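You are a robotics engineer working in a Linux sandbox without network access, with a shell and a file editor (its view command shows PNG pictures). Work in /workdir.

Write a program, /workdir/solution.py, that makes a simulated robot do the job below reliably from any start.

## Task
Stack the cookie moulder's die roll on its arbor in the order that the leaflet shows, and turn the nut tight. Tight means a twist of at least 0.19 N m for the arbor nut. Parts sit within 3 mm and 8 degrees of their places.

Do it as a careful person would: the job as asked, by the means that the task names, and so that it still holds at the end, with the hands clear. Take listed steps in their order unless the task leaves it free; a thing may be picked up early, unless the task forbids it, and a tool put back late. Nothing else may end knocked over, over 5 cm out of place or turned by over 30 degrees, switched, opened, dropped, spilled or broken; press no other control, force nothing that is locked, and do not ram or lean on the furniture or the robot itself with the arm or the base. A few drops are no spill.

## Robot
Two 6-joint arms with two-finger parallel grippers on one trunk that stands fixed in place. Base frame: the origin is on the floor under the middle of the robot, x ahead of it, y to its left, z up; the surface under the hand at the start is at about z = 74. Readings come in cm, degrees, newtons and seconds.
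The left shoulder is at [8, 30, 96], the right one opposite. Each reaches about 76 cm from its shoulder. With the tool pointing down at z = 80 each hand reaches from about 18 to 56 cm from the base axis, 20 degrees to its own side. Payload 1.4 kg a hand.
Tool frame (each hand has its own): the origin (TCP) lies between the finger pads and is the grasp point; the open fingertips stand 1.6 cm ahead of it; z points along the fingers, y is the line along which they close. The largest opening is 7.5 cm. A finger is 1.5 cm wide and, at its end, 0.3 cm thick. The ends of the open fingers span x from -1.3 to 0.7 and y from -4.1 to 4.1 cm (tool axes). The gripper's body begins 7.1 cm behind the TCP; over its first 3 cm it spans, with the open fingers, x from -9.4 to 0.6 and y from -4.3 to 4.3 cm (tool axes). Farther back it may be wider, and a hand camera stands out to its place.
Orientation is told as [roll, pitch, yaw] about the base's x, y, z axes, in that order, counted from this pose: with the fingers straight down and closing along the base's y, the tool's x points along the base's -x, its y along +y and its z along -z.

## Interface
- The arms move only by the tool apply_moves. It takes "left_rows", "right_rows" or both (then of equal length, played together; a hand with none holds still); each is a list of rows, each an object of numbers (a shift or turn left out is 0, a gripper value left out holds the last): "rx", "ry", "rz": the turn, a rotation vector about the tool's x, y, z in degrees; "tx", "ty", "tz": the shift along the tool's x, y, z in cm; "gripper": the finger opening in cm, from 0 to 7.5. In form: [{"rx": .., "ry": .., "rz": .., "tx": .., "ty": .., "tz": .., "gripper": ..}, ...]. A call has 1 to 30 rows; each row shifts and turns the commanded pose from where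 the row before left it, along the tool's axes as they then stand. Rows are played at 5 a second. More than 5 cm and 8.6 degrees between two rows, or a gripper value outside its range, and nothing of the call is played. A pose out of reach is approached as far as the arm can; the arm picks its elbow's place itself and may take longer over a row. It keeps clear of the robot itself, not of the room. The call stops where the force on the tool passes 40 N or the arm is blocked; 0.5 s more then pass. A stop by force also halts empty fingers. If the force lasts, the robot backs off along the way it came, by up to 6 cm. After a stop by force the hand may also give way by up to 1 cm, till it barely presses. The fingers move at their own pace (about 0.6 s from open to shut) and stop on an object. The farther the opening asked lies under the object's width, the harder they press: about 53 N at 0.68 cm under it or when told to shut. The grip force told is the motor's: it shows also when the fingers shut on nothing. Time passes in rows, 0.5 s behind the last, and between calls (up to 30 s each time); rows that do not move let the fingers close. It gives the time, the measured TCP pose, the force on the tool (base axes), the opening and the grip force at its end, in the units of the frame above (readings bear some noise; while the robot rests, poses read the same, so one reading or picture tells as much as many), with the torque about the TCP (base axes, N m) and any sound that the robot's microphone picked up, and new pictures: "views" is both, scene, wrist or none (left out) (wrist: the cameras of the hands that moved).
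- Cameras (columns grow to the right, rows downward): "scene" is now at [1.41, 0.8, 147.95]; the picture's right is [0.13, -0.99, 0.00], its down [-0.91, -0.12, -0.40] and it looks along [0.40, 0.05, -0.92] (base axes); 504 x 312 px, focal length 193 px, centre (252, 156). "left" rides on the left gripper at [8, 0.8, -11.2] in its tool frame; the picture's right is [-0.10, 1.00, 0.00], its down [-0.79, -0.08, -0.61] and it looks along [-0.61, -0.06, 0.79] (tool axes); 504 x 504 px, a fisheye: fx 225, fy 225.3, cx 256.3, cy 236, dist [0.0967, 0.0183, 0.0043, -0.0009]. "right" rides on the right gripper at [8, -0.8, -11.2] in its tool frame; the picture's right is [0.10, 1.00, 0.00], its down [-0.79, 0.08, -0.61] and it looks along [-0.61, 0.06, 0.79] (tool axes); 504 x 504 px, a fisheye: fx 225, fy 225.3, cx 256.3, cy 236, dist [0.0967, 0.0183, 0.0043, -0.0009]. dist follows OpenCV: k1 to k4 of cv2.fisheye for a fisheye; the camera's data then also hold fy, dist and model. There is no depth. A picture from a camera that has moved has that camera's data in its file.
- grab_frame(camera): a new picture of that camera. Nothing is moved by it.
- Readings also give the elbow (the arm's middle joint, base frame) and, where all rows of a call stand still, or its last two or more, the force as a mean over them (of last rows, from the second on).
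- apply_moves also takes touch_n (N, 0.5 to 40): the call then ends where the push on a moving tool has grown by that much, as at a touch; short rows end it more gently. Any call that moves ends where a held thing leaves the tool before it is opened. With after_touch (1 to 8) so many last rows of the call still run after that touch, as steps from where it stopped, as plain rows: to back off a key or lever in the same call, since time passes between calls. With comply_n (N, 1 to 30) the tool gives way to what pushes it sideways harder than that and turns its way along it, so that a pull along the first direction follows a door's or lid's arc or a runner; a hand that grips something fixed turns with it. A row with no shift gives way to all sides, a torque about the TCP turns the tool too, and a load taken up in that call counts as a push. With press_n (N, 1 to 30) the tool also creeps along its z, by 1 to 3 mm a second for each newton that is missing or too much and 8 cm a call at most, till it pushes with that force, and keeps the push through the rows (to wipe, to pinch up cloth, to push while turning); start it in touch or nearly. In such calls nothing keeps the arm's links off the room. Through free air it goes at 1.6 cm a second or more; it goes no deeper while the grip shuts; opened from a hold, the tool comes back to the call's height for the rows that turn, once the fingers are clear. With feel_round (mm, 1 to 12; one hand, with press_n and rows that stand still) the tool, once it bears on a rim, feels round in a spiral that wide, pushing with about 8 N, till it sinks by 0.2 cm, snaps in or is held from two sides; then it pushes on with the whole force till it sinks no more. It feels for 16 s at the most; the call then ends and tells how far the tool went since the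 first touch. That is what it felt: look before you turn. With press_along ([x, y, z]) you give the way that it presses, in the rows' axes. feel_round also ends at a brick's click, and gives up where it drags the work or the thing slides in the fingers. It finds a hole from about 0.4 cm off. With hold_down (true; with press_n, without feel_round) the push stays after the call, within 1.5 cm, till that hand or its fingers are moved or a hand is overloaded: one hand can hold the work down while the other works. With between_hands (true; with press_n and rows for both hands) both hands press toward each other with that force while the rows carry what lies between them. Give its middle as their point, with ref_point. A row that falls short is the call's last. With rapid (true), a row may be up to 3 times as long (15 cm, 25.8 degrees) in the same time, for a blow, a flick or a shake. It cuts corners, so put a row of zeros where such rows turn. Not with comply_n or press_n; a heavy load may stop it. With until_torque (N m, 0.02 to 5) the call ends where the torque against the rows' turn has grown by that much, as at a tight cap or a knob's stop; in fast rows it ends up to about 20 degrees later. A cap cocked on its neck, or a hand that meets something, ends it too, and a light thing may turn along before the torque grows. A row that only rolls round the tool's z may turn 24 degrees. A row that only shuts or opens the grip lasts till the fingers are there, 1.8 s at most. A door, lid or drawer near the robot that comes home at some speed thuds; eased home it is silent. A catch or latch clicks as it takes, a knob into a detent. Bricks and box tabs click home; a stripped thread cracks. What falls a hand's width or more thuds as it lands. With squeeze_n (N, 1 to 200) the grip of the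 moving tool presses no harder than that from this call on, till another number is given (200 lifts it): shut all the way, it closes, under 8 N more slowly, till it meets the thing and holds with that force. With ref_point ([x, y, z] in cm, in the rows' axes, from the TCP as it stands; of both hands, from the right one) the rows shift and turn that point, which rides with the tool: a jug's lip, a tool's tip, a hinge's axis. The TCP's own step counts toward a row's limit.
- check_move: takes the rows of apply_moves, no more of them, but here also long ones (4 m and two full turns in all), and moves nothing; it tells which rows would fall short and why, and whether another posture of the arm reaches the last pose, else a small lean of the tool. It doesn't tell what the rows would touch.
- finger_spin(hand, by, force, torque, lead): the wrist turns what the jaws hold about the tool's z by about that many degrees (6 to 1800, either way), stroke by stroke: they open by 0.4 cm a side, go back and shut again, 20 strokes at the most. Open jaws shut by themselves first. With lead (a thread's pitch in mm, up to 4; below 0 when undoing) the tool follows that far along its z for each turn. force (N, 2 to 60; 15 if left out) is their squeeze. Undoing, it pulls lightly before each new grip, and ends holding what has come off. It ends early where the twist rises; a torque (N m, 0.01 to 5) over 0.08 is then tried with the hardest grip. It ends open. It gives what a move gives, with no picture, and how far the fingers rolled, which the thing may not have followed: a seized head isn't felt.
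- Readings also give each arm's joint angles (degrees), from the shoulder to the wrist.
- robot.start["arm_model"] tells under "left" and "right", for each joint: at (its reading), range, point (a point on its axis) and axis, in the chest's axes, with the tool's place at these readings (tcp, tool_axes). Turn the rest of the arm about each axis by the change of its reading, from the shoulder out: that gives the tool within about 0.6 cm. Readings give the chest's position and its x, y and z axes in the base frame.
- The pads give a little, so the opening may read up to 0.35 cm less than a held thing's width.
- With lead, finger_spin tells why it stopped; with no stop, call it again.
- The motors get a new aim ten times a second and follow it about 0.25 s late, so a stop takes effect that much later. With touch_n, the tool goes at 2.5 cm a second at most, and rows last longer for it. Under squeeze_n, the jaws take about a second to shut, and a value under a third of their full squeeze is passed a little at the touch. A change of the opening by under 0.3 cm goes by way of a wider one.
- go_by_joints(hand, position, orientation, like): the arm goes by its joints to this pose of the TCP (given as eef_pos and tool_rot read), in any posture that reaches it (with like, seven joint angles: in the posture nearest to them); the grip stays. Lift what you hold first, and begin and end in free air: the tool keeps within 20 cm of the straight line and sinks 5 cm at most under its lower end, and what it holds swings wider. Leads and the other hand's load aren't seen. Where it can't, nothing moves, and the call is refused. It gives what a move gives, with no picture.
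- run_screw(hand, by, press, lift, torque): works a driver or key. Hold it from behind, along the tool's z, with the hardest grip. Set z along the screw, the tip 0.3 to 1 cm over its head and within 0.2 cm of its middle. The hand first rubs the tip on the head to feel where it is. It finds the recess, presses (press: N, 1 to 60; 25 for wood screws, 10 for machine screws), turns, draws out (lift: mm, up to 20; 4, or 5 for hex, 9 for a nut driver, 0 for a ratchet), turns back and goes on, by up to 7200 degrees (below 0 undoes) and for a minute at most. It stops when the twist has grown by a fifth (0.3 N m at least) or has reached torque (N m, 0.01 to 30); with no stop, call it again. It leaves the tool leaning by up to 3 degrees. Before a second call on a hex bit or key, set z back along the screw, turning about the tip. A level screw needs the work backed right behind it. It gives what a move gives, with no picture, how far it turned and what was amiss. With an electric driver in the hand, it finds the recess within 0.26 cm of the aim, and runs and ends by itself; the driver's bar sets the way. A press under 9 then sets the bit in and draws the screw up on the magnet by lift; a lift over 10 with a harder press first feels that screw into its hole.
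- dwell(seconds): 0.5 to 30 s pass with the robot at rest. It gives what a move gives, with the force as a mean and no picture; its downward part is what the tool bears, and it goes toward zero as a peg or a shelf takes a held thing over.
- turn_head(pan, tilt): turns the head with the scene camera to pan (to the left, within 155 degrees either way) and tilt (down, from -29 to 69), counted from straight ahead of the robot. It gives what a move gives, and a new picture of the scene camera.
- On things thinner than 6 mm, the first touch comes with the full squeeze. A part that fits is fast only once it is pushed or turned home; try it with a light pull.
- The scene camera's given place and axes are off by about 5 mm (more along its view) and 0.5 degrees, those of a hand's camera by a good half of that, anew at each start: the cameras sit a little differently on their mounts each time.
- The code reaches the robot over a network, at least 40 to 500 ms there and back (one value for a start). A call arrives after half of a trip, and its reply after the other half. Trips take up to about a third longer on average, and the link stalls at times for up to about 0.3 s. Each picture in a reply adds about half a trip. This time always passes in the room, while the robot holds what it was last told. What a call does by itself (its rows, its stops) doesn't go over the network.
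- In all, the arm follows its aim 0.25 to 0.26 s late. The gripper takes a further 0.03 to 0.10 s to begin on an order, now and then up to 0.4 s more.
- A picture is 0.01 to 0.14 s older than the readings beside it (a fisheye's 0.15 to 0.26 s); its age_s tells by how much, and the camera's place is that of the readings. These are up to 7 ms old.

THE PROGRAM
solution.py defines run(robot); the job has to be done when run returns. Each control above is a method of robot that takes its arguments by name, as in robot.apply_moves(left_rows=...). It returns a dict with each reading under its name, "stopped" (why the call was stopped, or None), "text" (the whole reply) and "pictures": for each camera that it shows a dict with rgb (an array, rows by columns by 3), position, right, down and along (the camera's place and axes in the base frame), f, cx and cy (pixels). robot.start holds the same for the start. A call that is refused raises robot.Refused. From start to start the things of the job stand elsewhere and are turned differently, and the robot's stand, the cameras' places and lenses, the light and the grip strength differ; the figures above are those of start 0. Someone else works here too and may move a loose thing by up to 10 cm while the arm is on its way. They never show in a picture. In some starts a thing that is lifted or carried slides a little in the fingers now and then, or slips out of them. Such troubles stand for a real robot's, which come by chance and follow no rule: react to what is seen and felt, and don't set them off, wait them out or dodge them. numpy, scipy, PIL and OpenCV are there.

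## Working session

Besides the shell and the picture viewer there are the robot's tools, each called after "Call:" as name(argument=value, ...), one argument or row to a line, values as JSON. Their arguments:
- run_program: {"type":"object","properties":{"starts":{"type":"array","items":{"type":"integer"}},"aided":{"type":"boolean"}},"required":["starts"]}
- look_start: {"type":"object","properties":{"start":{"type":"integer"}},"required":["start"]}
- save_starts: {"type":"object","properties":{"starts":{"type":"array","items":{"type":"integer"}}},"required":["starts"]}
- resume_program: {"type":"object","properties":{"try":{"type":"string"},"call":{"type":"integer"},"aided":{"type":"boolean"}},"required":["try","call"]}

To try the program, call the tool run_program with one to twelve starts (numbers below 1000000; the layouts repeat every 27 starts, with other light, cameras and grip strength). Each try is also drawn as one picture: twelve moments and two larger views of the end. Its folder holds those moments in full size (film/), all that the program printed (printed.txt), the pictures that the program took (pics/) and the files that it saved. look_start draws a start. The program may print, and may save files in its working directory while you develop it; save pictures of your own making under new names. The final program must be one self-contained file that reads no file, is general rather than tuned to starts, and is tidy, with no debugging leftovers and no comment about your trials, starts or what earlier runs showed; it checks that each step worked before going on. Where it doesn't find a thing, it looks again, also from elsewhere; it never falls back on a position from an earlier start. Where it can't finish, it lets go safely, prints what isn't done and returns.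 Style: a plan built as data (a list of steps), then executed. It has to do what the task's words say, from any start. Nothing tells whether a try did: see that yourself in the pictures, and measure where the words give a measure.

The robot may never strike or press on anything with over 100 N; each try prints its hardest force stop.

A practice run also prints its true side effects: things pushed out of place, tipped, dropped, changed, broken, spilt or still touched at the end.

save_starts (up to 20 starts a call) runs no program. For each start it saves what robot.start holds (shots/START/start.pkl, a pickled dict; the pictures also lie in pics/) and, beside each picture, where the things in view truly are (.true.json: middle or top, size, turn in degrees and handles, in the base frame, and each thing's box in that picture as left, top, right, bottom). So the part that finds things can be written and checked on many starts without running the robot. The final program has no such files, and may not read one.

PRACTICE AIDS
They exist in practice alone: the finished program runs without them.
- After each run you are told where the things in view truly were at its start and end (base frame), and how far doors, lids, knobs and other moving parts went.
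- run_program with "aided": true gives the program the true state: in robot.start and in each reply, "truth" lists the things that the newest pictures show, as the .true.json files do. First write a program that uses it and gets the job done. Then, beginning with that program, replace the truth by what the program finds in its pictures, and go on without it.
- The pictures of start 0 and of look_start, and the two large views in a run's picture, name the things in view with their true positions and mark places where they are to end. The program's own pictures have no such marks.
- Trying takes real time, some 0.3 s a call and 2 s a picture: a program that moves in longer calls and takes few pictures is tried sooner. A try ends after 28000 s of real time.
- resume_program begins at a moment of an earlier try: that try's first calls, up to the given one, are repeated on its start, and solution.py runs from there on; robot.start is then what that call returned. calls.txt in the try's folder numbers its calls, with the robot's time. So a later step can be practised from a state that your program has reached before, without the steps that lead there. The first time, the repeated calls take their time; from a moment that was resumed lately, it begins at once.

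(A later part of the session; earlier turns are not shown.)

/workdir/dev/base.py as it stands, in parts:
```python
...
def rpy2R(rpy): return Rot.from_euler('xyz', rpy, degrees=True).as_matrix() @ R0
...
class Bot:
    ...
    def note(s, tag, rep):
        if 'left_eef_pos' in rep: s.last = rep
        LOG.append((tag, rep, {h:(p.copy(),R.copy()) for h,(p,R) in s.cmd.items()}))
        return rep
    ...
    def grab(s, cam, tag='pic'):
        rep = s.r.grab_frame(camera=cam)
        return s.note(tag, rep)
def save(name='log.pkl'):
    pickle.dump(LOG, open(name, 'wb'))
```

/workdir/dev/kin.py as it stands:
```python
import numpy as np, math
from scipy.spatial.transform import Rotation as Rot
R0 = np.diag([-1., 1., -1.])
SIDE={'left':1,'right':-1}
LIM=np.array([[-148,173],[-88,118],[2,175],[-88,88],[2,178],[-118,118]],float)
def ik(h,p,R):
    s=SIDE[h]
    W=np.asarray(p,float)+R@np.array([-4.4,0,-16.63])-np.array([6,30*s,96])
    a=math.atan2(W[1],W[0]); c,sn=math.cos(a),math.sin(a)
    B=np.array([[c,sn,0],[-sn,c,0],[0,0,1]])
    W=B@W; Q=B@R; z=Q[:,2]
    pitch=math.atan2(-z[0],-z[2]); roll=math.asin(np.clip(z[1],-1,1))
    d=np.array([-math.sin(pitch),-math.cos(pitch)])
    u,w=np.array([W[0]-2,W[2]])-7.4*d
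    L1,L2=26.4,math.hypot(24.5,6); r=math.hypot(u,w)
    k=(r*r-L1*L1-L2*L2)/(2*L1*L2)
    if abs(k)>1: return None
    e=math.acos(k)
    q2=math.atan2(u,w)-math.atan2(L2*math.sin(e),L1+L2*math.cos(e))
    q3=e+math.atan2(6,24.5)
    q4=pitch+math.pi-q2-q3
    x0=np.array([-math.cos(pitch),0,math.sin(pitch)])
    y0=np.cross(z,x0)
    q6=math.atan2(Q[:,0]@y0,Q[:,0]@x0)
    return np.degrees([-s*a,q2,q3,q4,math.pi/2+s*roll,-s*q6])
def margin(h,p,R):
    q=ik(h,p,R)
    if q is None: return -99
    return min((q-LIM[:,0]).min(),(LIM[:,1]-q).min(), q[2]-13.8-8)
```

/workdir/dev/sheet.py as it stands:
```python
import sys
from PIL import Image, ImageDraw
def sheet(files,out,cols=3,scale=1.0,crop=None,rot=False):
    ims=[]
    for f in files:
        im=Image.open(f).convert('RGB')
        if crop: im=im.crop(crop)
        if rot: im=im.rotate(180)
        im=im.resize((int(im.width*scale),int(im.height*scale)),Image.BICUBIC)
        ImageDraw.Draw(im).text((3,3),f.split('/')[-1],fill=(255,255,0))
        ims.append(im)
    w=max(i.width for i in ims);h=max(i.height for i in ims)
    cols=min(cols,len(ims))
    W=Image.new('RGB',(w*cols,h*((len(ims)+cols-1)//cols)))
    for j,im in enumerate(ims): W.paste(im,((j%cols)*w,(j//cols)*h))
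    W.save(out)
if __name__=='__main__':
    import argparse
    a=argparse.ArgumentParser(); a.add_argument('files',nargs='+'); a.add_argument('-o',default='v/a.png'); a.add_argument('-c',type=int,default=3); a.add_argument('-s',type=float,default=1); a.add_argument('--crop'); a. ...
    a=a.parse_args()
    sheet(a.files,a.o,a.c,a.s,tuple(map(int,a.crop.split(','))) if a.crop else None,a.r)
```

View /workdir/v/top0.png

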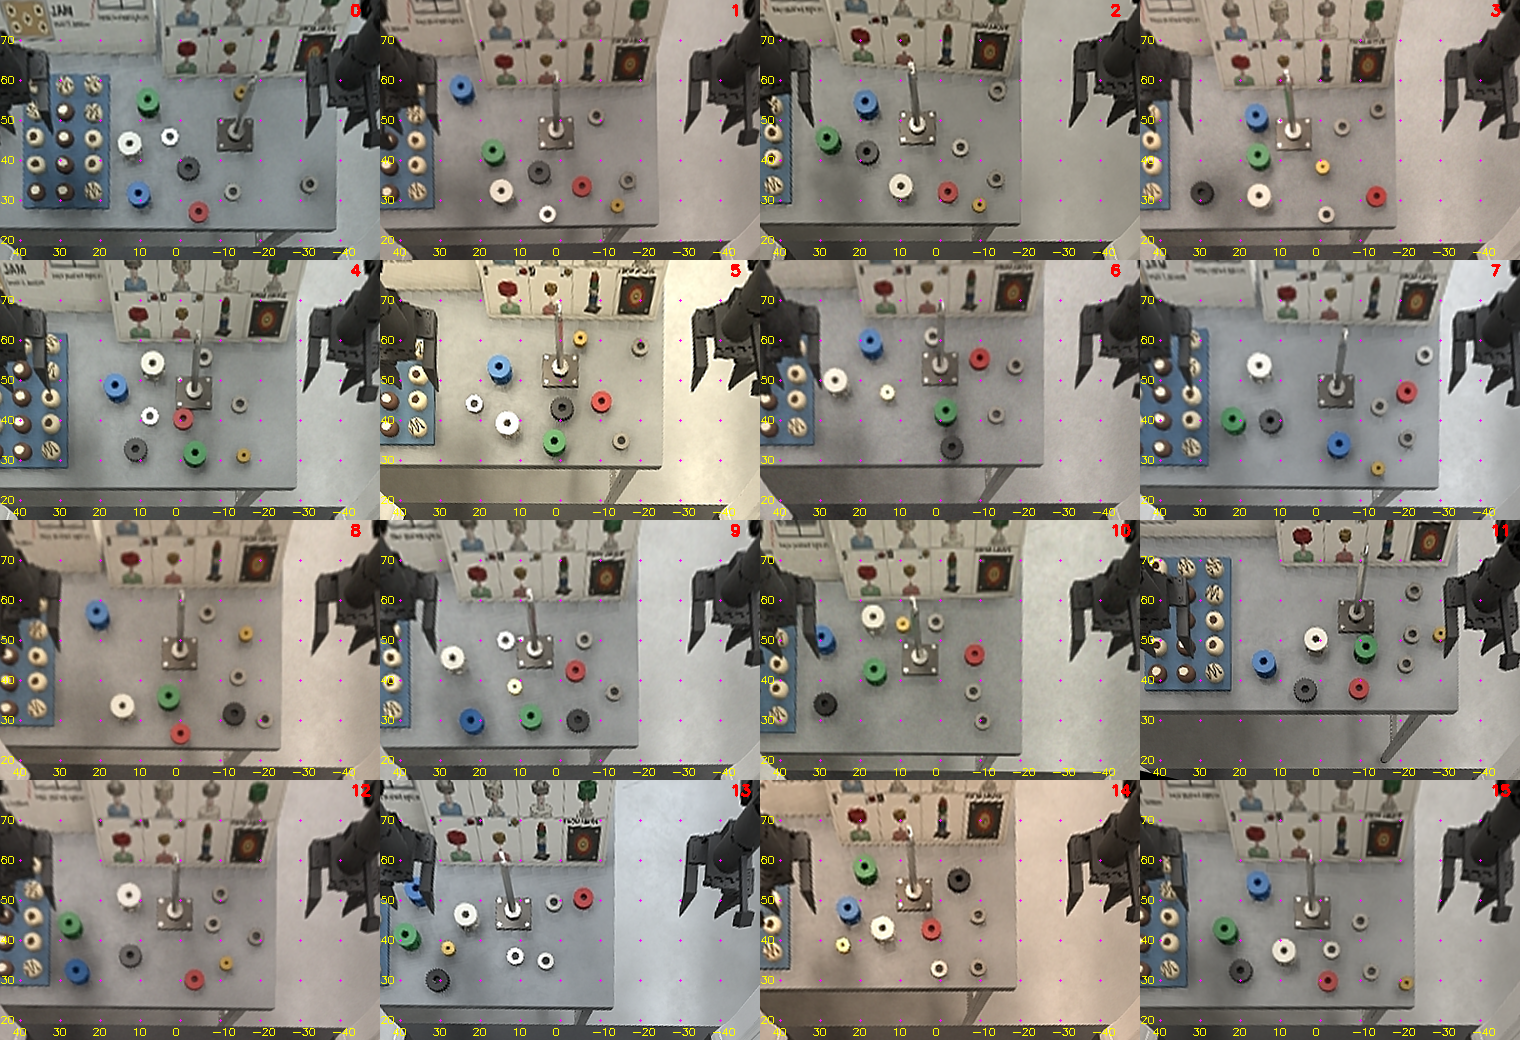

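View /workdir/v/top1.png

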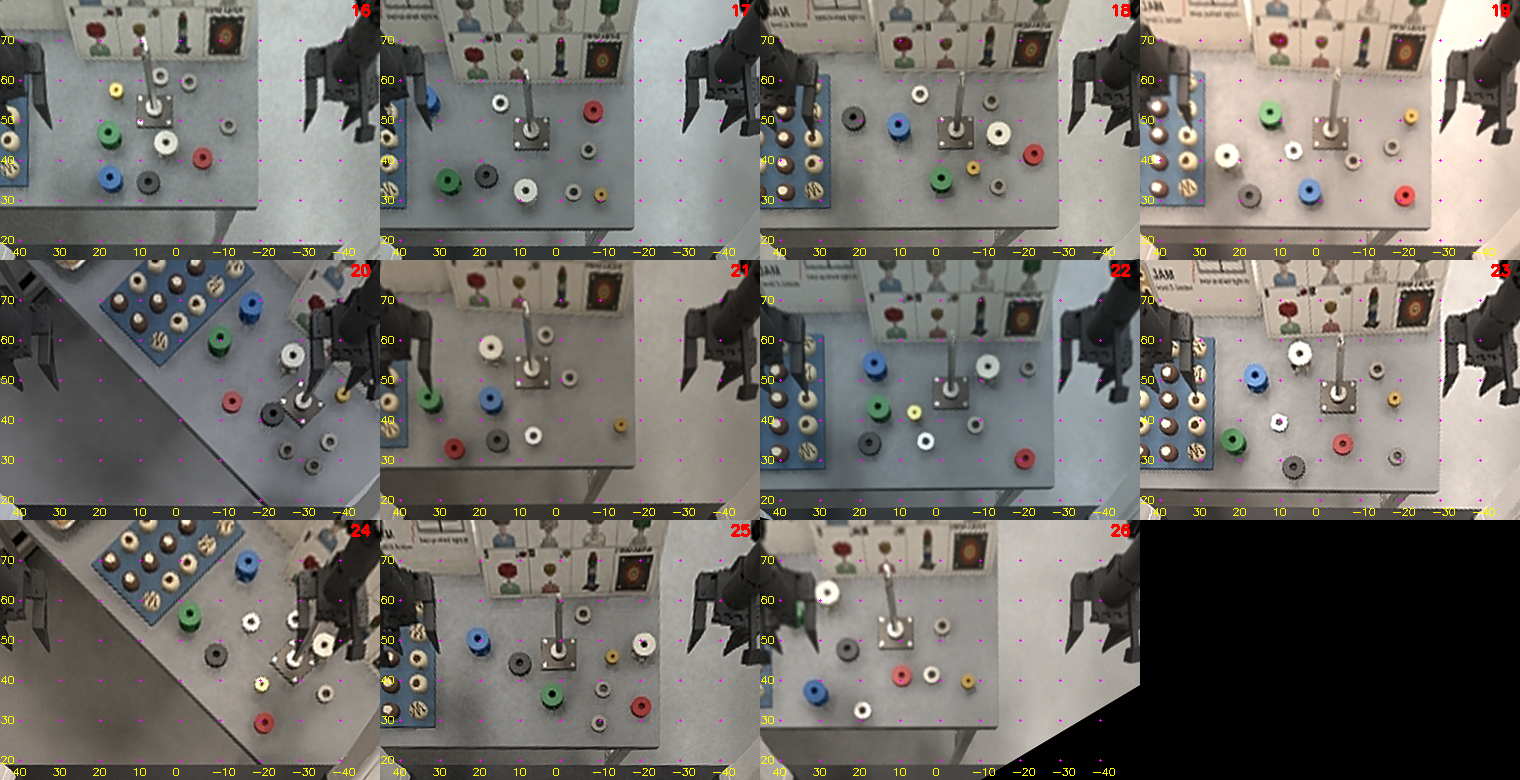

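```bash
cd /workdir; cat > dev/e2.py <<'EOF'
def tilted(az, tilt, spin=0):
    return Rot.from_euler('z', az, degrees=True).as_matrix() @ Rot.from_euler('y', -tilt, degrees=True).as_matrix() @ rpy2R([0,0,spin])
def run(robot):
    b = Bot(robot)
    def go(h,p,R,**k):
        m=margin(h,p,R)
        if m<1: print('SKIP',p,m); return False
        b.go(h,p,R,**k); return True
    try:
        h='right'
        A=np.array([46.2,-13.8,0])
        go(h,[36,-30,99],tilted(0,15))
        # arbor close views
        for az,t,off,z in [(20,25,0,99),(20,25,0,96),(20,10,0,96),(65,25,0,96),(-25,25,0,96),(20,40,0,96),(20,25,0,92),(20,25,0,99)]:
            if go(h,A+[0,0,z],tilted(az,t)): b.grab(h)
        go(h,[38,-20,100],tilted(0,25))
        for p in [(34.6,-32.6),(32.6,-13.4),(27.5,-4.9),(38.3,-2.3),(31.3,9.9)]:
            az=math.degrees(math.atan2(p[1]+30,p[0]-6))
            go(h,[p[0],p[1],97],tilted(az,25))
            for z in (85,79):
                if go(h,[p[0],p[1],z],tilted(az,25)): b.grab(h)
            go(h,[p[0],p[1],97],tilted(az,25))
        go(h,[38,-15,102],tilted(20,25))
        go(h,[56.8,-15.3,102],tilted(20,30)); b.grab(h)
        go(h,[38,-15,102],tilted(20,25))
        go(h,[33,-20,100],tilted(20,25))
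        # dead band
        p0=np.array([36,-22,98.]); R=tilted(20,25)
        go(h,p0,R)
        for ax in range(3):
            for d in [.2,.4,.6,.8,1.0,.8,.6,.4,.2,0,-.2,-.4,0]:
                p=p0.copy(); p[ax]+=d; go(h,p,R,tag='db')
        # shape
        b.note('head',robot.turn_head(pan=-20,tilt=45))
        for p,R in [([38,-8,118],tilted(60,70)),([30,0,120],tilted(90,80,0)),([32,0,120],tilted(70,80,90)),([32,0,120],tilted(70,80,-90))]:
            if go(h,p,R): b.grab('scene')
    finally:
        save()
EOF
cat dev/base.py dev/kin.py dev/e2.py > solution.py
```

```text
(no output)
```

Call:
run_program(
  starts=[0],
  aided=true,
)

```text
start 0: the program ran to its end; ended at 115 s after 101 calls; force stops 0; side effects: none; picture: runs/005_start0/film.png
truly, at the start (base frame, cm): drive gear middle [38.3, -2.3, 74.8], turned -16.0 degrees; spacer middle [34.6, -32.6, 74.6], turned 158.0 degrees; blue die ring middle [31.3, 9.9, 75.5], turned -172.0 degrees; spacer middle [32.6, -13.4, 74.6], turned -168.0 degrees; white die ring middle [43.3, 12.1, 75.5], turned 67.0 degrees; spacer middle [46.1, 2.3, 74.6], turned -102.0 degrees; green die ring middle [54.1, 7.7, 75.5], turned 57.0 degrees; end collar middle [27.5, -4.9, 74.7], turned -168.0 degrees; arbor nut middle [56.8, -15.3, 75.0], turned -145.0 degrees; cocoa cookie middle [38.6, 28.2, 75.8], turned -169.0 degrees; jam cookie middle [38.5, 35.2, 75.8], turned 31.0 degrees; cocoa cookie middle [45.2, 28.3, 75.8], turned 31.0 degrees; cocoa cookie middle [31.9, 28.1, 75.8], turned -147.0 degrees; jam cookie middle [45.2, 35.4, 75.8], turned -73.0 degrees; cookie board middle [45.0, 28.2, 74.5], turned -90.0 degrees; cocoa cookie middle [31.9, 35.1, 75.8], turned 87.0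 degrees
truly, at the end (base frame, cm): drive gear middle [38.3, -2.3, 74.8], turned -16.0 degrees; spacer middle [34.6, -32.6, 74.6], turned 158.0 degrees; blue die ring middle [31.3, 9.9, 75.5], turned -172.0 degrees; spacer middle [32.6, -13.4, 74.6], turned -168.0 degrees; white die ring middle [43.3, 12.1, 75.5], turned 67.0 degrees; spacer middle [46.1, 2.3, 74.6], turned -102.0 degrees; green die ring middle [54.1, 7.7, 75.5], turned 57.0 degrees; end collar middle [27.5, -4.9, 74.7], turned -168.0 degrees; arbor nut middle [56.8, -15.3, 75.0], turned -145.0 degrees; cocoa cookie middle [38.6, 28.2, 75.8], turned -169.0 degrees; jam cookie middle [38.5, 35.2, 75.8], turned 31.0 degrees; cocoa cookie middle [45.2, 28.3, 75.8], turned 31.0 degrees; cocoa cookie middle [31.9, 28.1, 75.8], turned -147.0 degrees; jam cookie middle [45.2, 35.4, 75.8], turned -73.0 degrees; cookie board middle [45.0, 28.2, 74.5], turned -90.0 degrees; cocoa cookie middle [31.9, 35.1, 75.8], turned 87.0 degrees
5.1] t 88.2 None
db right cmd [ 36.  -22.   98.6] [  0. -25.  20.] err [ 0.   -0.1  -0.42] [-0.5  0.3 -0.2] F [-2.0, -1.1, -4.8] J [14.4, -4.7, 0.0, 109.5, 50.7, 88.0, -5.1] t 89.1 None
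db right cmd [ 36.  -22.   98.8] [  0. -25.  20.] err [ 0.04 -0.14 -0.41] [-0.5  0.3 -0.2] F [-0.3, 0.5, -1.9] J [14.3, -4.8, 0.0, 109.0, 51.2, 88.0, -5.1] t 90.0 None
db right cmd [ 36. -22.  99.] [  0. -25.  20.] err [-0.02 -0.11 -0.49] [-0.5  0.3 -0.2] F [-0.5, -0.5, -2.3] J [14.4, -4.8, 0.0, 108.8, 51.5, 88.0, -5.1] t 91.0 None
db right cmd [ 36.  -22.   98.8] [  0. -25.  20.] err [-0.02 -0.1  -0.28] [-0.5  0.3 -0.2] F [0.3, -0.3, -1.0] J [14.4, -4.8, 0.0, 108.8, 51.5, 88.0, -5.1] t 91.9 None
db right cmd [ 36.  -22.   98.6] [  0. -25.  20.] err [ 0.   -0.13 -0.09] [-0.4  0.3 -0.1] F [1.3, -0.3, 1.0] J [14.4, -4.8, 0.0, 108.8, 51.5, 88.0, -5.1] t 92.8 None
db right cmd [ 36.  -22.   98.4] [  0. -25.  20.] err [ 0.01 -0.15  0.11] [-0.4  0.3 -0.2] F [1.3, 0.2, 0.8] J [14.3, -4.8, 0.0, 108.8, 51.5, 88.0, -5.1] t 93.8 None
db right cmd [ 36.  -22.   98.2] [  0. -25.  20.] err [-0.09 -0.21  0.03] [-0.5  0.6 -0.2] F [0.9, 0.2, 1.5] J [14.2, -4.8, 0.0, 109.3, 51.2, 88.0, -5.1] t 94.7 None
db right cmd [ 36. -22.  98.] [  0. -25.  20.] err [-0.01 -0.2   0.18] [-0.4  0.4 -0.2] F [2.9, 0.5, 2.5] J [14.3, -4.8, 0.0, 109.5, 50.8, 88.0, -5.1] t 95.7 None
db right cmd [ 36.  -22.   97.8] [  0. -25.  20.] err [-0.06 -0.12  0.21] [-0.4  0.4 -0.1] F [0.0, 1.0, 1.1] J [14.4, -4.8, 0.0, 109.9, 50.4, 88.0, -5.1] t 96.6 None
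db right cmd [ 36.  -22.   97.6] [  0. -25.  20.] err [-0.08 -0.18  0.14] [-0.5  0.5 -0.2] F [1.2, 0.2, 1.0] J [14.3, -4.8, 0.0, 110.5, 49.9, 88.0, -5.1] t 97.5 None
db right cmd [ 36. -22.  98.] [  0. -25.  20.] err [-0.08 -0.2  -0.25] [-0.5  0.5 -0.2] F [-1.0, -0.5, -1.0] J [14.3, -4.8, 0.0, 110.5, 49.9, 88.0, -5.1] t 98.5 None
go right cmd [ 38  -8 118] [ -0. -70.  60.] err [-0.27 -0.37 -0.58] [-0.6  1.4 -1. ] F [-0.9, 0.1, -1.7] J [21.2, -12.4, 0.0, 95.2, 33.4, 54.8, -14.9] t 102.6 None
go right cmd [ 30   0 120] [  0. -80.  90.] err [-0.01 -0.15  0.2 ] [-0.5  0.2 -0.8] F [-1.9, -1.0, -2.1] J [31.0, -11.1, 0.0, 96.1, 24.4, 33.3, -16.2] t 104.7 None
go right cmd [ 32   0 120] [-80.  -0. 160.] err [ 0.01  0.19 -0.32] [-0.6  1.3  0.2] F [1.1, 0.6, 3.3] J [44.9, -24.5, 0.0, 118.2, 8.5, 65.0, -94.1] t 108.5 None
go right cmd [ 32   0 120] [ 80.  -0. -20.] err [ 0.09  0.09 -0.04] [-0.4 -0.1 -0.2] F [1.3, 0.6, 2.6] J [28.3, -13.9, 0.0, 110.5, 7.2, 49.4, 80.7] t 114.8 None
```

```bash
cd /workdir; ls runs/005_start0/pics/*.png | xargs -n1 basename | tr '\n' ' '; echo; cut -c1-135 runs/005_start0/printed.txt | head -66; python3 dev/sheet.py $(ls runs/005_start0/pics/*right.png | sed -n 2,7p) -r
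```

```text
000_left.png 000_right.png 000_scene.png 003_right.png 005_right.png 008_right.png 010_right.png 013_right.png 015_right.png 017_right.png 020_right.png 025_right.png 027_right.png 032_right.png 034_right.png 039_right.png 041_right.png 046_right.png 048_right.png 053_right.png 055_right.png 059_right.png 109_scene.png 111_scene.png 113_scene.png 115_scene.png 118_scene.png 
go right cmd [ 36 -30  99] [  0. -15.   0.] err [ 0.36  0.03 -0.23] [0.7 0.1 0.1] F [4.3, 0.0, 1.3] J [-0.3, 2.6, 0.0, 99.5, 63.0, 89.3
go right cmd [ 46.2 -13.8  99. ] [  0. -25.  20.] err [-0.62 -0.26  0.02] [ 0.2  0.9 -0.3] F [-1.9, -1.9, -0.4] J [21.9, 21.6, 0.0, 77.
go right cmd [ 46.2 -13.8  96. ] [  0. -25.  20.] err [-0.08  0.01  0.66] [ 0.6 -0.  -0.2] F [0.3, -0.6, 1.6] J [21.9, 21.8, 0.0, 82.5,
go right cmd [ 46.2 -13.8  96. ] [  0. -10.  20.] err [ 0.05 -0.08  0.35] [ 0.1 -0.6 -0.1] F [-7.8, -2.8, -3.2] J [21.8, 38.3, 0.0, 56.
go right cmd [ 46.2 -13.8  96. ] [  0. -25.  65.] err [-0.07 -0.01 -0.54] [-0.8  1.1 -0.1] F [5.6, 2.2, 2.6] J [19.2, 27.4, 0.0, 76.2, 
go right cmd [ 46.2 -13.8  96. ] [  0. -25. -25.] err [-0.08 -0.02  0.23] [ 0.8 -0.6  0.4] F [-5.7, -4.4, -2.7] J [24.8, 25.9, 0.0, 76.
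go right cmd [ 46.2 -13.8  96. ] [  0. -40.  20.] err [-0.13  0.05 -0.59] [-0.7  0.9 -0.4] F [-0.2, 1.3, -0.3] J [22.7, 10.7, 0.0, 104.
go right cmd [ 46.2 -13.8  92. ] [  0. -25.  20.] err [0.   0.04 0.3 ] [-0.1 -0.8 -0.1] F [-4.3, -1.9, -0.4] J [22.3, 22.5, 0.0, 91.6, 
go right cmd [ 46.2 -13.8  99. ] [  0. -25.  20.] err [ 0.14  0.06 -0.18] [-0.4 -0.2 -0.1] F [-1.2, -0.4, -1.3] J [22.3, 22.6, 0.0, 76.
go right cmd [ 38 -20 100] [  0. -25.   0.] err [0.39 0.56 0.2 ] [ 0.4 -0.3  1.3] F [3.5, 2.9, 3.1] J [19.5, 1.8, 0.0, 98.6, 55.3, 97.4
go right cmd [ 34.6 -32.6  97. ] [  0.  -25.   -5.2] err [-0.13 -0.03  0.01] [-0.6  1.  -0.5] F [3.7, 0.0, 1.9] J [-4.8, -9.6, 0.0, 116
go right cmd [ 34.6 -32.6  85. ] [  0.  -25.   -5.2] err [ 0.06 -0.09  0.26] [-0.6 -0.1 -0.5] F [-0.1, -0.4, 2.2] J [-4.9, -1.7, 0.0, 1
go right cmd [ 34.6 -32.6  79. ] [  0.  -25.   -5.2] err [ 0.12 -0.06  0.47] [-0.7 -0.2 -0.4] F [0.2, -0.5, 2.8] J [-4.8, 8.7, 0.0, 144
go right cmd [ 34.6 -32.6  97. ] [  0.  -25.   -5.2] err [ 0.02 -0.15 -0.47] [-0.7  0.7 -0.2] F [-1.4, -0.2, -3.1] J [-5.0, -9.5, 0.0, 
go right cmd [ 32.6 -13.4  97. ] [  0. -25.  32.] err [-0.6  -0.13 -0.36] [-0.4  0.9  0.1] F [-2.5, -2.4, -1.3] J [32.3, -4.6, 0.0, 112
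go right cmd [ 32.6 -13.4  85. ] [  0. -25.  32.] err [-0.05  0.19  0.08] [0.2 0.  0. ] F [-0.3, 1.6, 2.7] J [32.3, 4.3, 0.0, 132.1, 18
go right cmd [ 32.6 -13.4  79. ] [  0. -25.  32.] err [0.06 0.36 0.19] [0.2 0.  0.1] F [-0.7, -0.6, 3.2] J [32.4, 14.3, 0.0, 137.5, 3.1
go right cmd [ 32.6 -13.4  97. ] [  0. -25.  32.] err [-0.16  0.09 -0.66] [-0.2  0.6  0.1] F [-0.8, 0.1, -1.9] J [32.2, -3.9, 0.0, 112.
go right cmd [27.5 -4.9 97. ] [  0.  -25.   49.4] err [-0.31 -0.07 -0.06] [0.2 0.1 0.2] F [-1.8, -3.8, -2.5] J [49.7, -1.2, 0.0, 109.1,
go right cmd [27.5 -4.9 85. ] [  0.  -25.   49.4] err [-0.39  0.01  0.48] [ 0.4 -0.1  0.3] F [-1.1, -2.2, 2.3] J [49.9, 6.5, 0.0, 128.7
go right cmd [27.5 -4.9 79. ] [  0.  -25.   49.4] err [-0.28  0.17  0.46] [ 0.3 -0.1  0.2] F [0.1, 0.0, 3.9] J [49.9, 16.1, 0.0, 134.2,
go right cmd [27.5 -4.9 97. ] [  0.  -25.   49.4] err [-0.07  0.18 -0.71] [-0.4  0.6  0.2] F [0.9, 0.0, -2.8] J [49.6, 0.3, 0.0, 109.0,
go right cmd [38.3 -2.3 97. ] [  0.  -25.   40.6] err [-0.17  0.23  0.31] [ 0.5 -0.7  0.3] F [-5.7, -2.7, -3.0] J [41.0, 19.6, 0.0, 84.
go right cmd [38.3 -2.3 85. ] [  0.  -25.   40.6] err [-0.01  0.44  0.7 ] [ 0.2 -0.5  0.3] F [0.1, 0.5, 3.1] J [41.2, 25.9, 0.0, 102.4,
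go right cmd [38.3 -2.3 79. ] [  0.  -25.   40.6] err [0.23 0.47 0.93] [ 0.2 -0.4  0.1] F [1.9, 2.1, 1.7] J [41.0, 32.6, 0.0, 106.8, 15
go right cmd [38.3 -2.3 97. ] [  0.  -25.   40.6] err [ 0.1   0.22 -1.03] [-0.7  0.6  0.1] F [-0.8, -1.4, -2.5] J [40.8, 21.7, 0.0, 83.
go right cmd [31.3  9.9 97. ] [  0.  -25.   57.6] err [ 0.18 -0.04  0.36] [ 0.9 -0.5 -0.4] F [-3.7, -7.4, -3.5] J [57.4, 31.0, 0.0, 67.
go right cmd [31.3  9.9 85. ] [  0.  -25.   57.6] err [0.29 0.12 0.61] [ 0.5 -0.2 -0.5] F [0.8, 0.3, 1.3] J [57.4, 35.5, 0.0, 87.5, 31.
go right cmd [31.3  9.9 79. ] [  0.  -25.   57.6] err [0.21 0.08 0.71] [ 0.5 -0.2 -0.5] F [0.4, -0.2, 2.7] J [57.5, 40.8, 0.0, 93.2, 20
go right cmd [31.3  9.9 97. ] [  0.  -25.   57.6] err [ 0.11 -0.08 -1.09] [-1.   0.7 -0.3] F [0.8, 1.2, -2.7] J [57.4, 33.0, 0.0, 67.3,
go right cmd [ 38 -15 102] [  0. -25.  20.] err [ 0.43  0.43 -0.16] [0.1 0.1 0.4] F [5.1, 2.8, 1.8] J [25.9, 6.1, 0.0, 90.3, 58.9, 92.2
SKIP [56.8, -15.3, 102] -7.705143115124379
go right cmd [ 38 -15 102] [  0. -25.  20.] err [ 0.34  0.28 -0.11] [-0.   0.1  0.2] F [1.3, 0.6, 0.2] J [25.7, 5.8, 0.0, 90.5, 58.9, 9
go right cmd [ 33 -20 100] [  0. -25.  20.] err [ 0.04 -0.1   0.02] [-0.6  0.7 -0.5] F [3.3, 1.8, 2.6] J [20.5, -9.1, 0.0, 109.0, 55.9,
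go right cmd [ 36. -22.  98.] [  0. -25.  20.] err [-0.14 -0.09  0.38] [-0.4 -0.2 -0.6] F [-1.3, 0.8, 0.8] J [14.6, -5.5, 0.0, 109.8, 5
db right cmd [ 36.2 -22.   98. ] [  0. -25.  20.] err [-0.31 -0.15  0.21] [-0.4  0.2 -0.6] F [-1.8, 0.9, 0.7] J [14.5, -5.1, 0.0, 109.8
db right cmd [ 36.4 -22.   98. ] [  0. -25.  20.] err [-0.46 -0.14 -0.03] [-0.6  0.6 -0.6] F [-2.5, 0.3, -1.6] J [14.5, -4.6, 0.0, 109.
db right cmd [ 36.6 -22.   98. ] [  0. -25.  20.] err [-0.58 -0.23 -0.13] [-0.6  0.8 -0.5] F [-4.1, -0.5, -1.8] J [14.2, -4.3, 0.0, 109
db right cmd [ 36.8 -22.   98. ] [  0. -25.  20.] err [-0.57 -0.16 -0.09] [-0.6  0.8 -0.5] F [-3.5, -0.1, -1.1] J [14.2, -3.8, 0.0, 109
db right cmd [ 37. -22.  98.] [  0. -25.  20.] err [-0.5  -0.21 -0.09] [-0.6  0.8 -0.5] F [-3.7, 0.7, 0.0] J [14.0, -3.3, 0.0, 108.7, 5
db right cmd [ 36.8 -22.   98. ] [  0. -25.  20.] err [-0.3  -0.21 -0.08] [-0.6  0.7 -0.6] F [0.2, 0.3, -0.6] J [14.0, -3.3, 0.0, 108.7
db right cmd [ 36.6 -22.   98. ] [  0. -25.  20.] err [-0.11 -0.21 -0.08] [-0.6  0.7 -0.6] F [0.0, 0.0, 0.3] J [14.0, -3.4, 0.0, 108.7,
db right cmd [ 36.4 -22.   98. ] [  0. -25.  20.] err [ 0.07 -0.16 -0.07] [-0.6  0.6 -0.5] F [3.7, 1.9, 0.9] J [14.1, -3.4, 0.0, 108.7,
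db right cmd [ 36.2 -22.   98. ] [  0. -25.  20.] err [ 0.19 -0.18  0.09] [-0.5  0.3 -0.4] F [5.2, 1.4, 3.2] J [14.1, -3.9, 0.0, 108.9,
db right cmd [ 36. -22.  98.] [  0. -25.  20.] err [ 0.14 -0.19  0.03] [-0.5  0.4 -0.3] F [3.4, 0.5, 2.3] J [14.2, -4.3, 0.0, 109.4, 50
db right cmd [ 35.8 -22.   98. ] [  0. -25.  20.] err [ 0.18 -0.22 -0.01] [-0.5  0.4 -0.3] F [3.1, -0.1, 0.5] J [14.2, -4.6, 0.0, 109.8
db right cmd [ 35.6 -22.   98. ] [  0. -25.  20.] err [ 0.07 -0.21 -0.18] [-0.6  0.6 -0.2] F [2.9, -0.4, 1.1] J [14.4, -5.1, 0.0, 110.5
db right cmd [ 36. -22.  98.] [  0. -25.  20.] err [-0.31 -0.22 -0.18] [-0.6  0.8 -0.1] F [-0.7, -0.9, -0.7] J [14.3, -5.0, 0.0, 110.4,
db right cmd [ 36.  -21.8  98. ] [  0. -25.  20.] err [-0.32 -0.32 -0.16] [-0.5  0.7 -0. ] F [-0.2, -0.9, 0.1] J [14.6, -5.0, 0.0, 110.
db right cmd [ 36.  -21.6  98. ] [  0. -25.  20.] err [-0.36 -0.37 -0.16] [-0.5  0.7 -0. ] F [-1.5, -1.6, -1.2] J [14.9, -5.0, 0.0, 110
db right cmd [ 36.  -21.4  98. ] [  0. -25.  20.] err [-0.4  -0.26 -0.1 ] [-0.3  0.6  0.1] F [-1.3, -1.4, -0.9] J [15.3, -5.0, 0.0, 110
db right cmd [ 36.  -21.2  98. ] [  0. -25.  20.] err [-0.38 -0.22 -0.05] [-0.2  0.7  0.1] F [-3.3, -2.2, -3.1] J [15.7, -4.9, 0.0, 110
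db right cmd [ 36. -21.  98.] [  0. -25.  20.] err [-0.42 -0.16 -0.11] [-0.1  0.8  0.3] F [-1.9, -0.7, -1.5] J [16.2, -4.8, 0.0, 110.1,
db right cmd [ 36.  -21.2  98. ] [  0. -25.  20.] err [-0.41 -0.02 -0.1 ] [-0.1  0.7  0.2] F [0.1, 0.0, 0.4] J [16.0, -4.8, 0.0, 110.1,
db right cmd [ 36.  -21.4  98. ] [  0. -25.  20.] err [-0.36  0.09 -0.1 ] [-0.1  0.7 -0. ] F [-1.8, 0.3, -1.3] J [15.9, -4.8, 0.0, 110.
db right cmd [ 36.  -21.6  98. ] [  0. -25.  20.] err [-0.32  0.12 -0.08] [-0.1  0.7 -0.2] F [0.4, 1.0, 0.1] J [15.5, -4.8, 0.0, 110.1,
db right cmd [ 36.  -21.8  98. ] [  0. -25.  20.] err [-0.25  0.11 -0.07] [-0.2  0.7 -0.4] F [-0.7, 1.3, -0.4] J [15.1, -4.7, 0.0, 110.
db right cmd [ 36. -22.  98.] [  0. -25.  20.] err [-0.19  0.03 -0.06] [-0.3  0.6 -0.4] F [0.1, 1.1, -0.2] J [14.7, -4.8, 0.0, 110.0, 5
db right cmd [ 36.  -22.2  98. ] [  0. -25.  20.] err [-0.12  0.04 -0.07] [-0.4  0.6 -0.5] F [-0.4, 0.4, -0.1] J [14.3, -4.7, 0.0, 110.
db right cmd [ 36.  -22.4  98. ] [  0. -25.  20.] err [-0.07  0.05 -0.09] [-0.5  0.6 -0.4] F [0.9, 1.8, -0.2] J [14.0, -4.7, 0.0, 110.0
db right cmd [ 36. -22.  98.] [  0. -25.  20.] err [-0.12 -0.2  -0.09] [-0.5  0.6 -0.2] F [1.1, -0.3, 1.7] J [14.3, -4.7, 0.0, 110.0, 5
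db right cmd [ 36.  -22.   98.2] [  0. -25.  20.] err [-0.13 -0.16 -0.28] [-0.5  0.6 -0.1] F [-1.5, -1.2, -1.9] J [14.4, -4.7, 0.0, 110
db right cmd [ 36.  -22.   98.4] [  0. -25.  20.] err [-0.12 -0.15 -0.45] [-0.5  0.6 -0.1] F [-1.2, -1.0, -2.0] J [14.4, -4.8, 0.0, 110
db right cmd [ 36.  -22.   98.6] [  0. -25.  20.] err [ 0.   -0.1  -0.42] [-0.5  0.3 -0.2] F [-2.0, -1.1, -4.8] J [14.4, -4.7, 0.0, 109
db right cmd [ 36.  -22.   98.8] [  0. -25.  20.] err [ 0.04 -0.14 -0.41] [-0.5  0.3 -0.2] F [-0.3, 0.5, -1.9] J [14.3, -4.8, 0.0, 109.
db right cmd [ 36. -22.  99.] [  0. -25.  20.] err [-0.02 -0.11 -0.49] [-0.5  0.3 -0.2] F [-0.5, -0.5, -2.3] J [14.4, -4.8, 0.0, 108.8,
```

View /workdir/v/a.png

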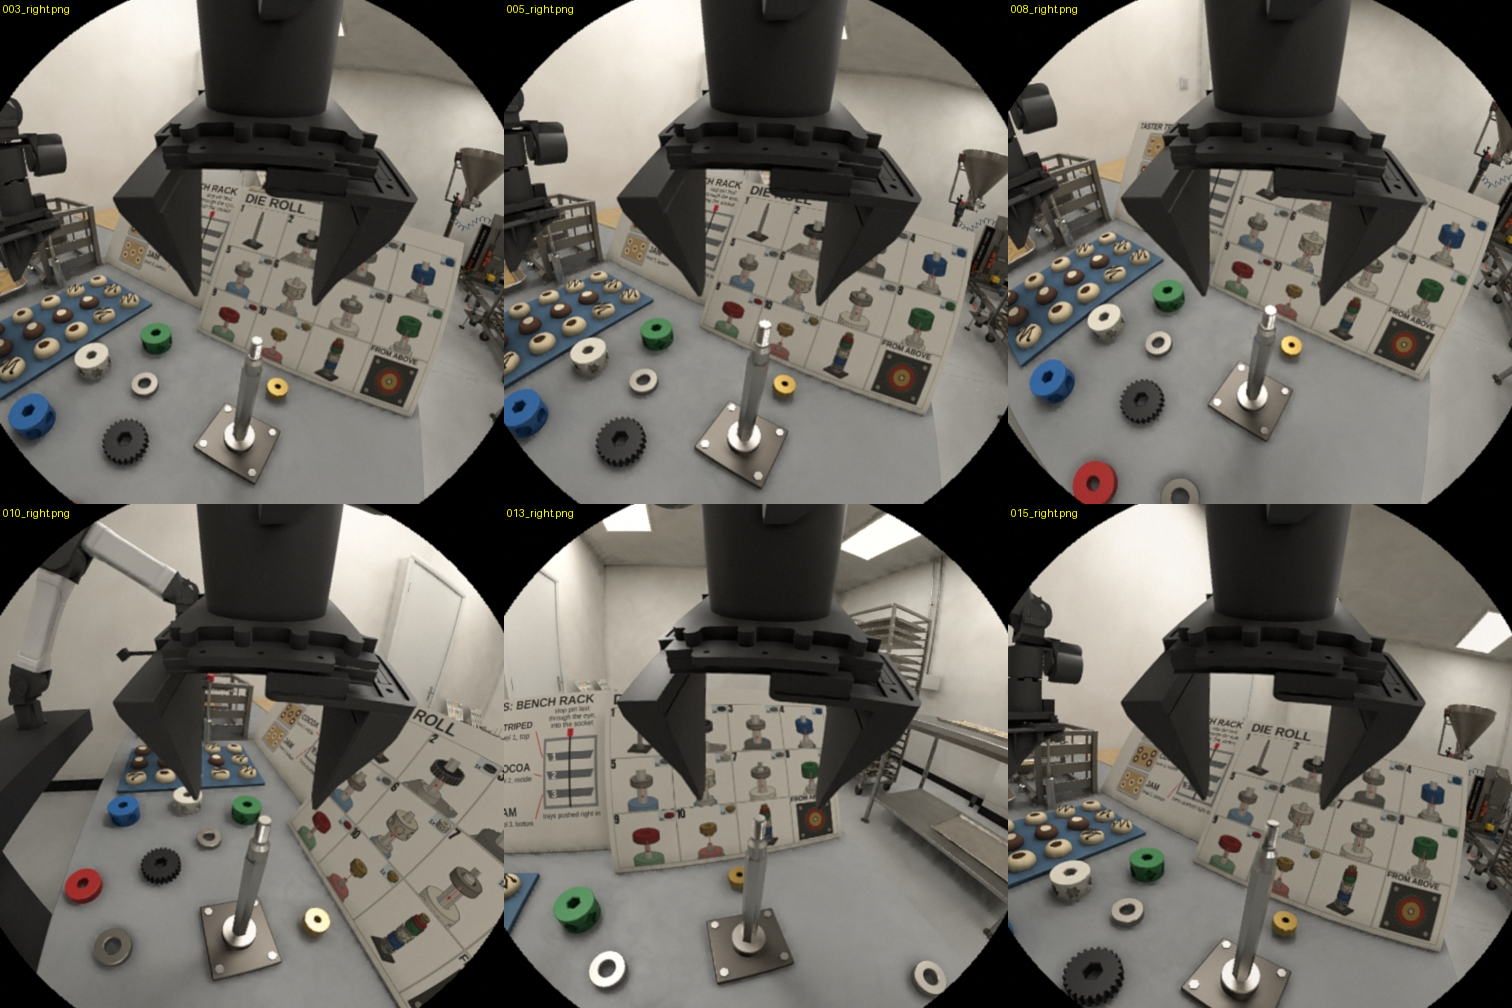

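```bash
cd /workdir; P=runs/005_start0/pics; python3 dev/sheet.py $P/017_right.png $P/027_right.png $P/041_right.png $P/048_right.png $P/055_right.png $P/053_right.png -r --crop 130,90,370,290 -s 2.1; python3 dev/sheet.py $P/111_scene.png $P/113_scene.png $P/115_scene.png $P/118_scene.png -c 2 -s 2 --crop 60,20,440,270 -o v/b.png
```

```text
(no output)
```

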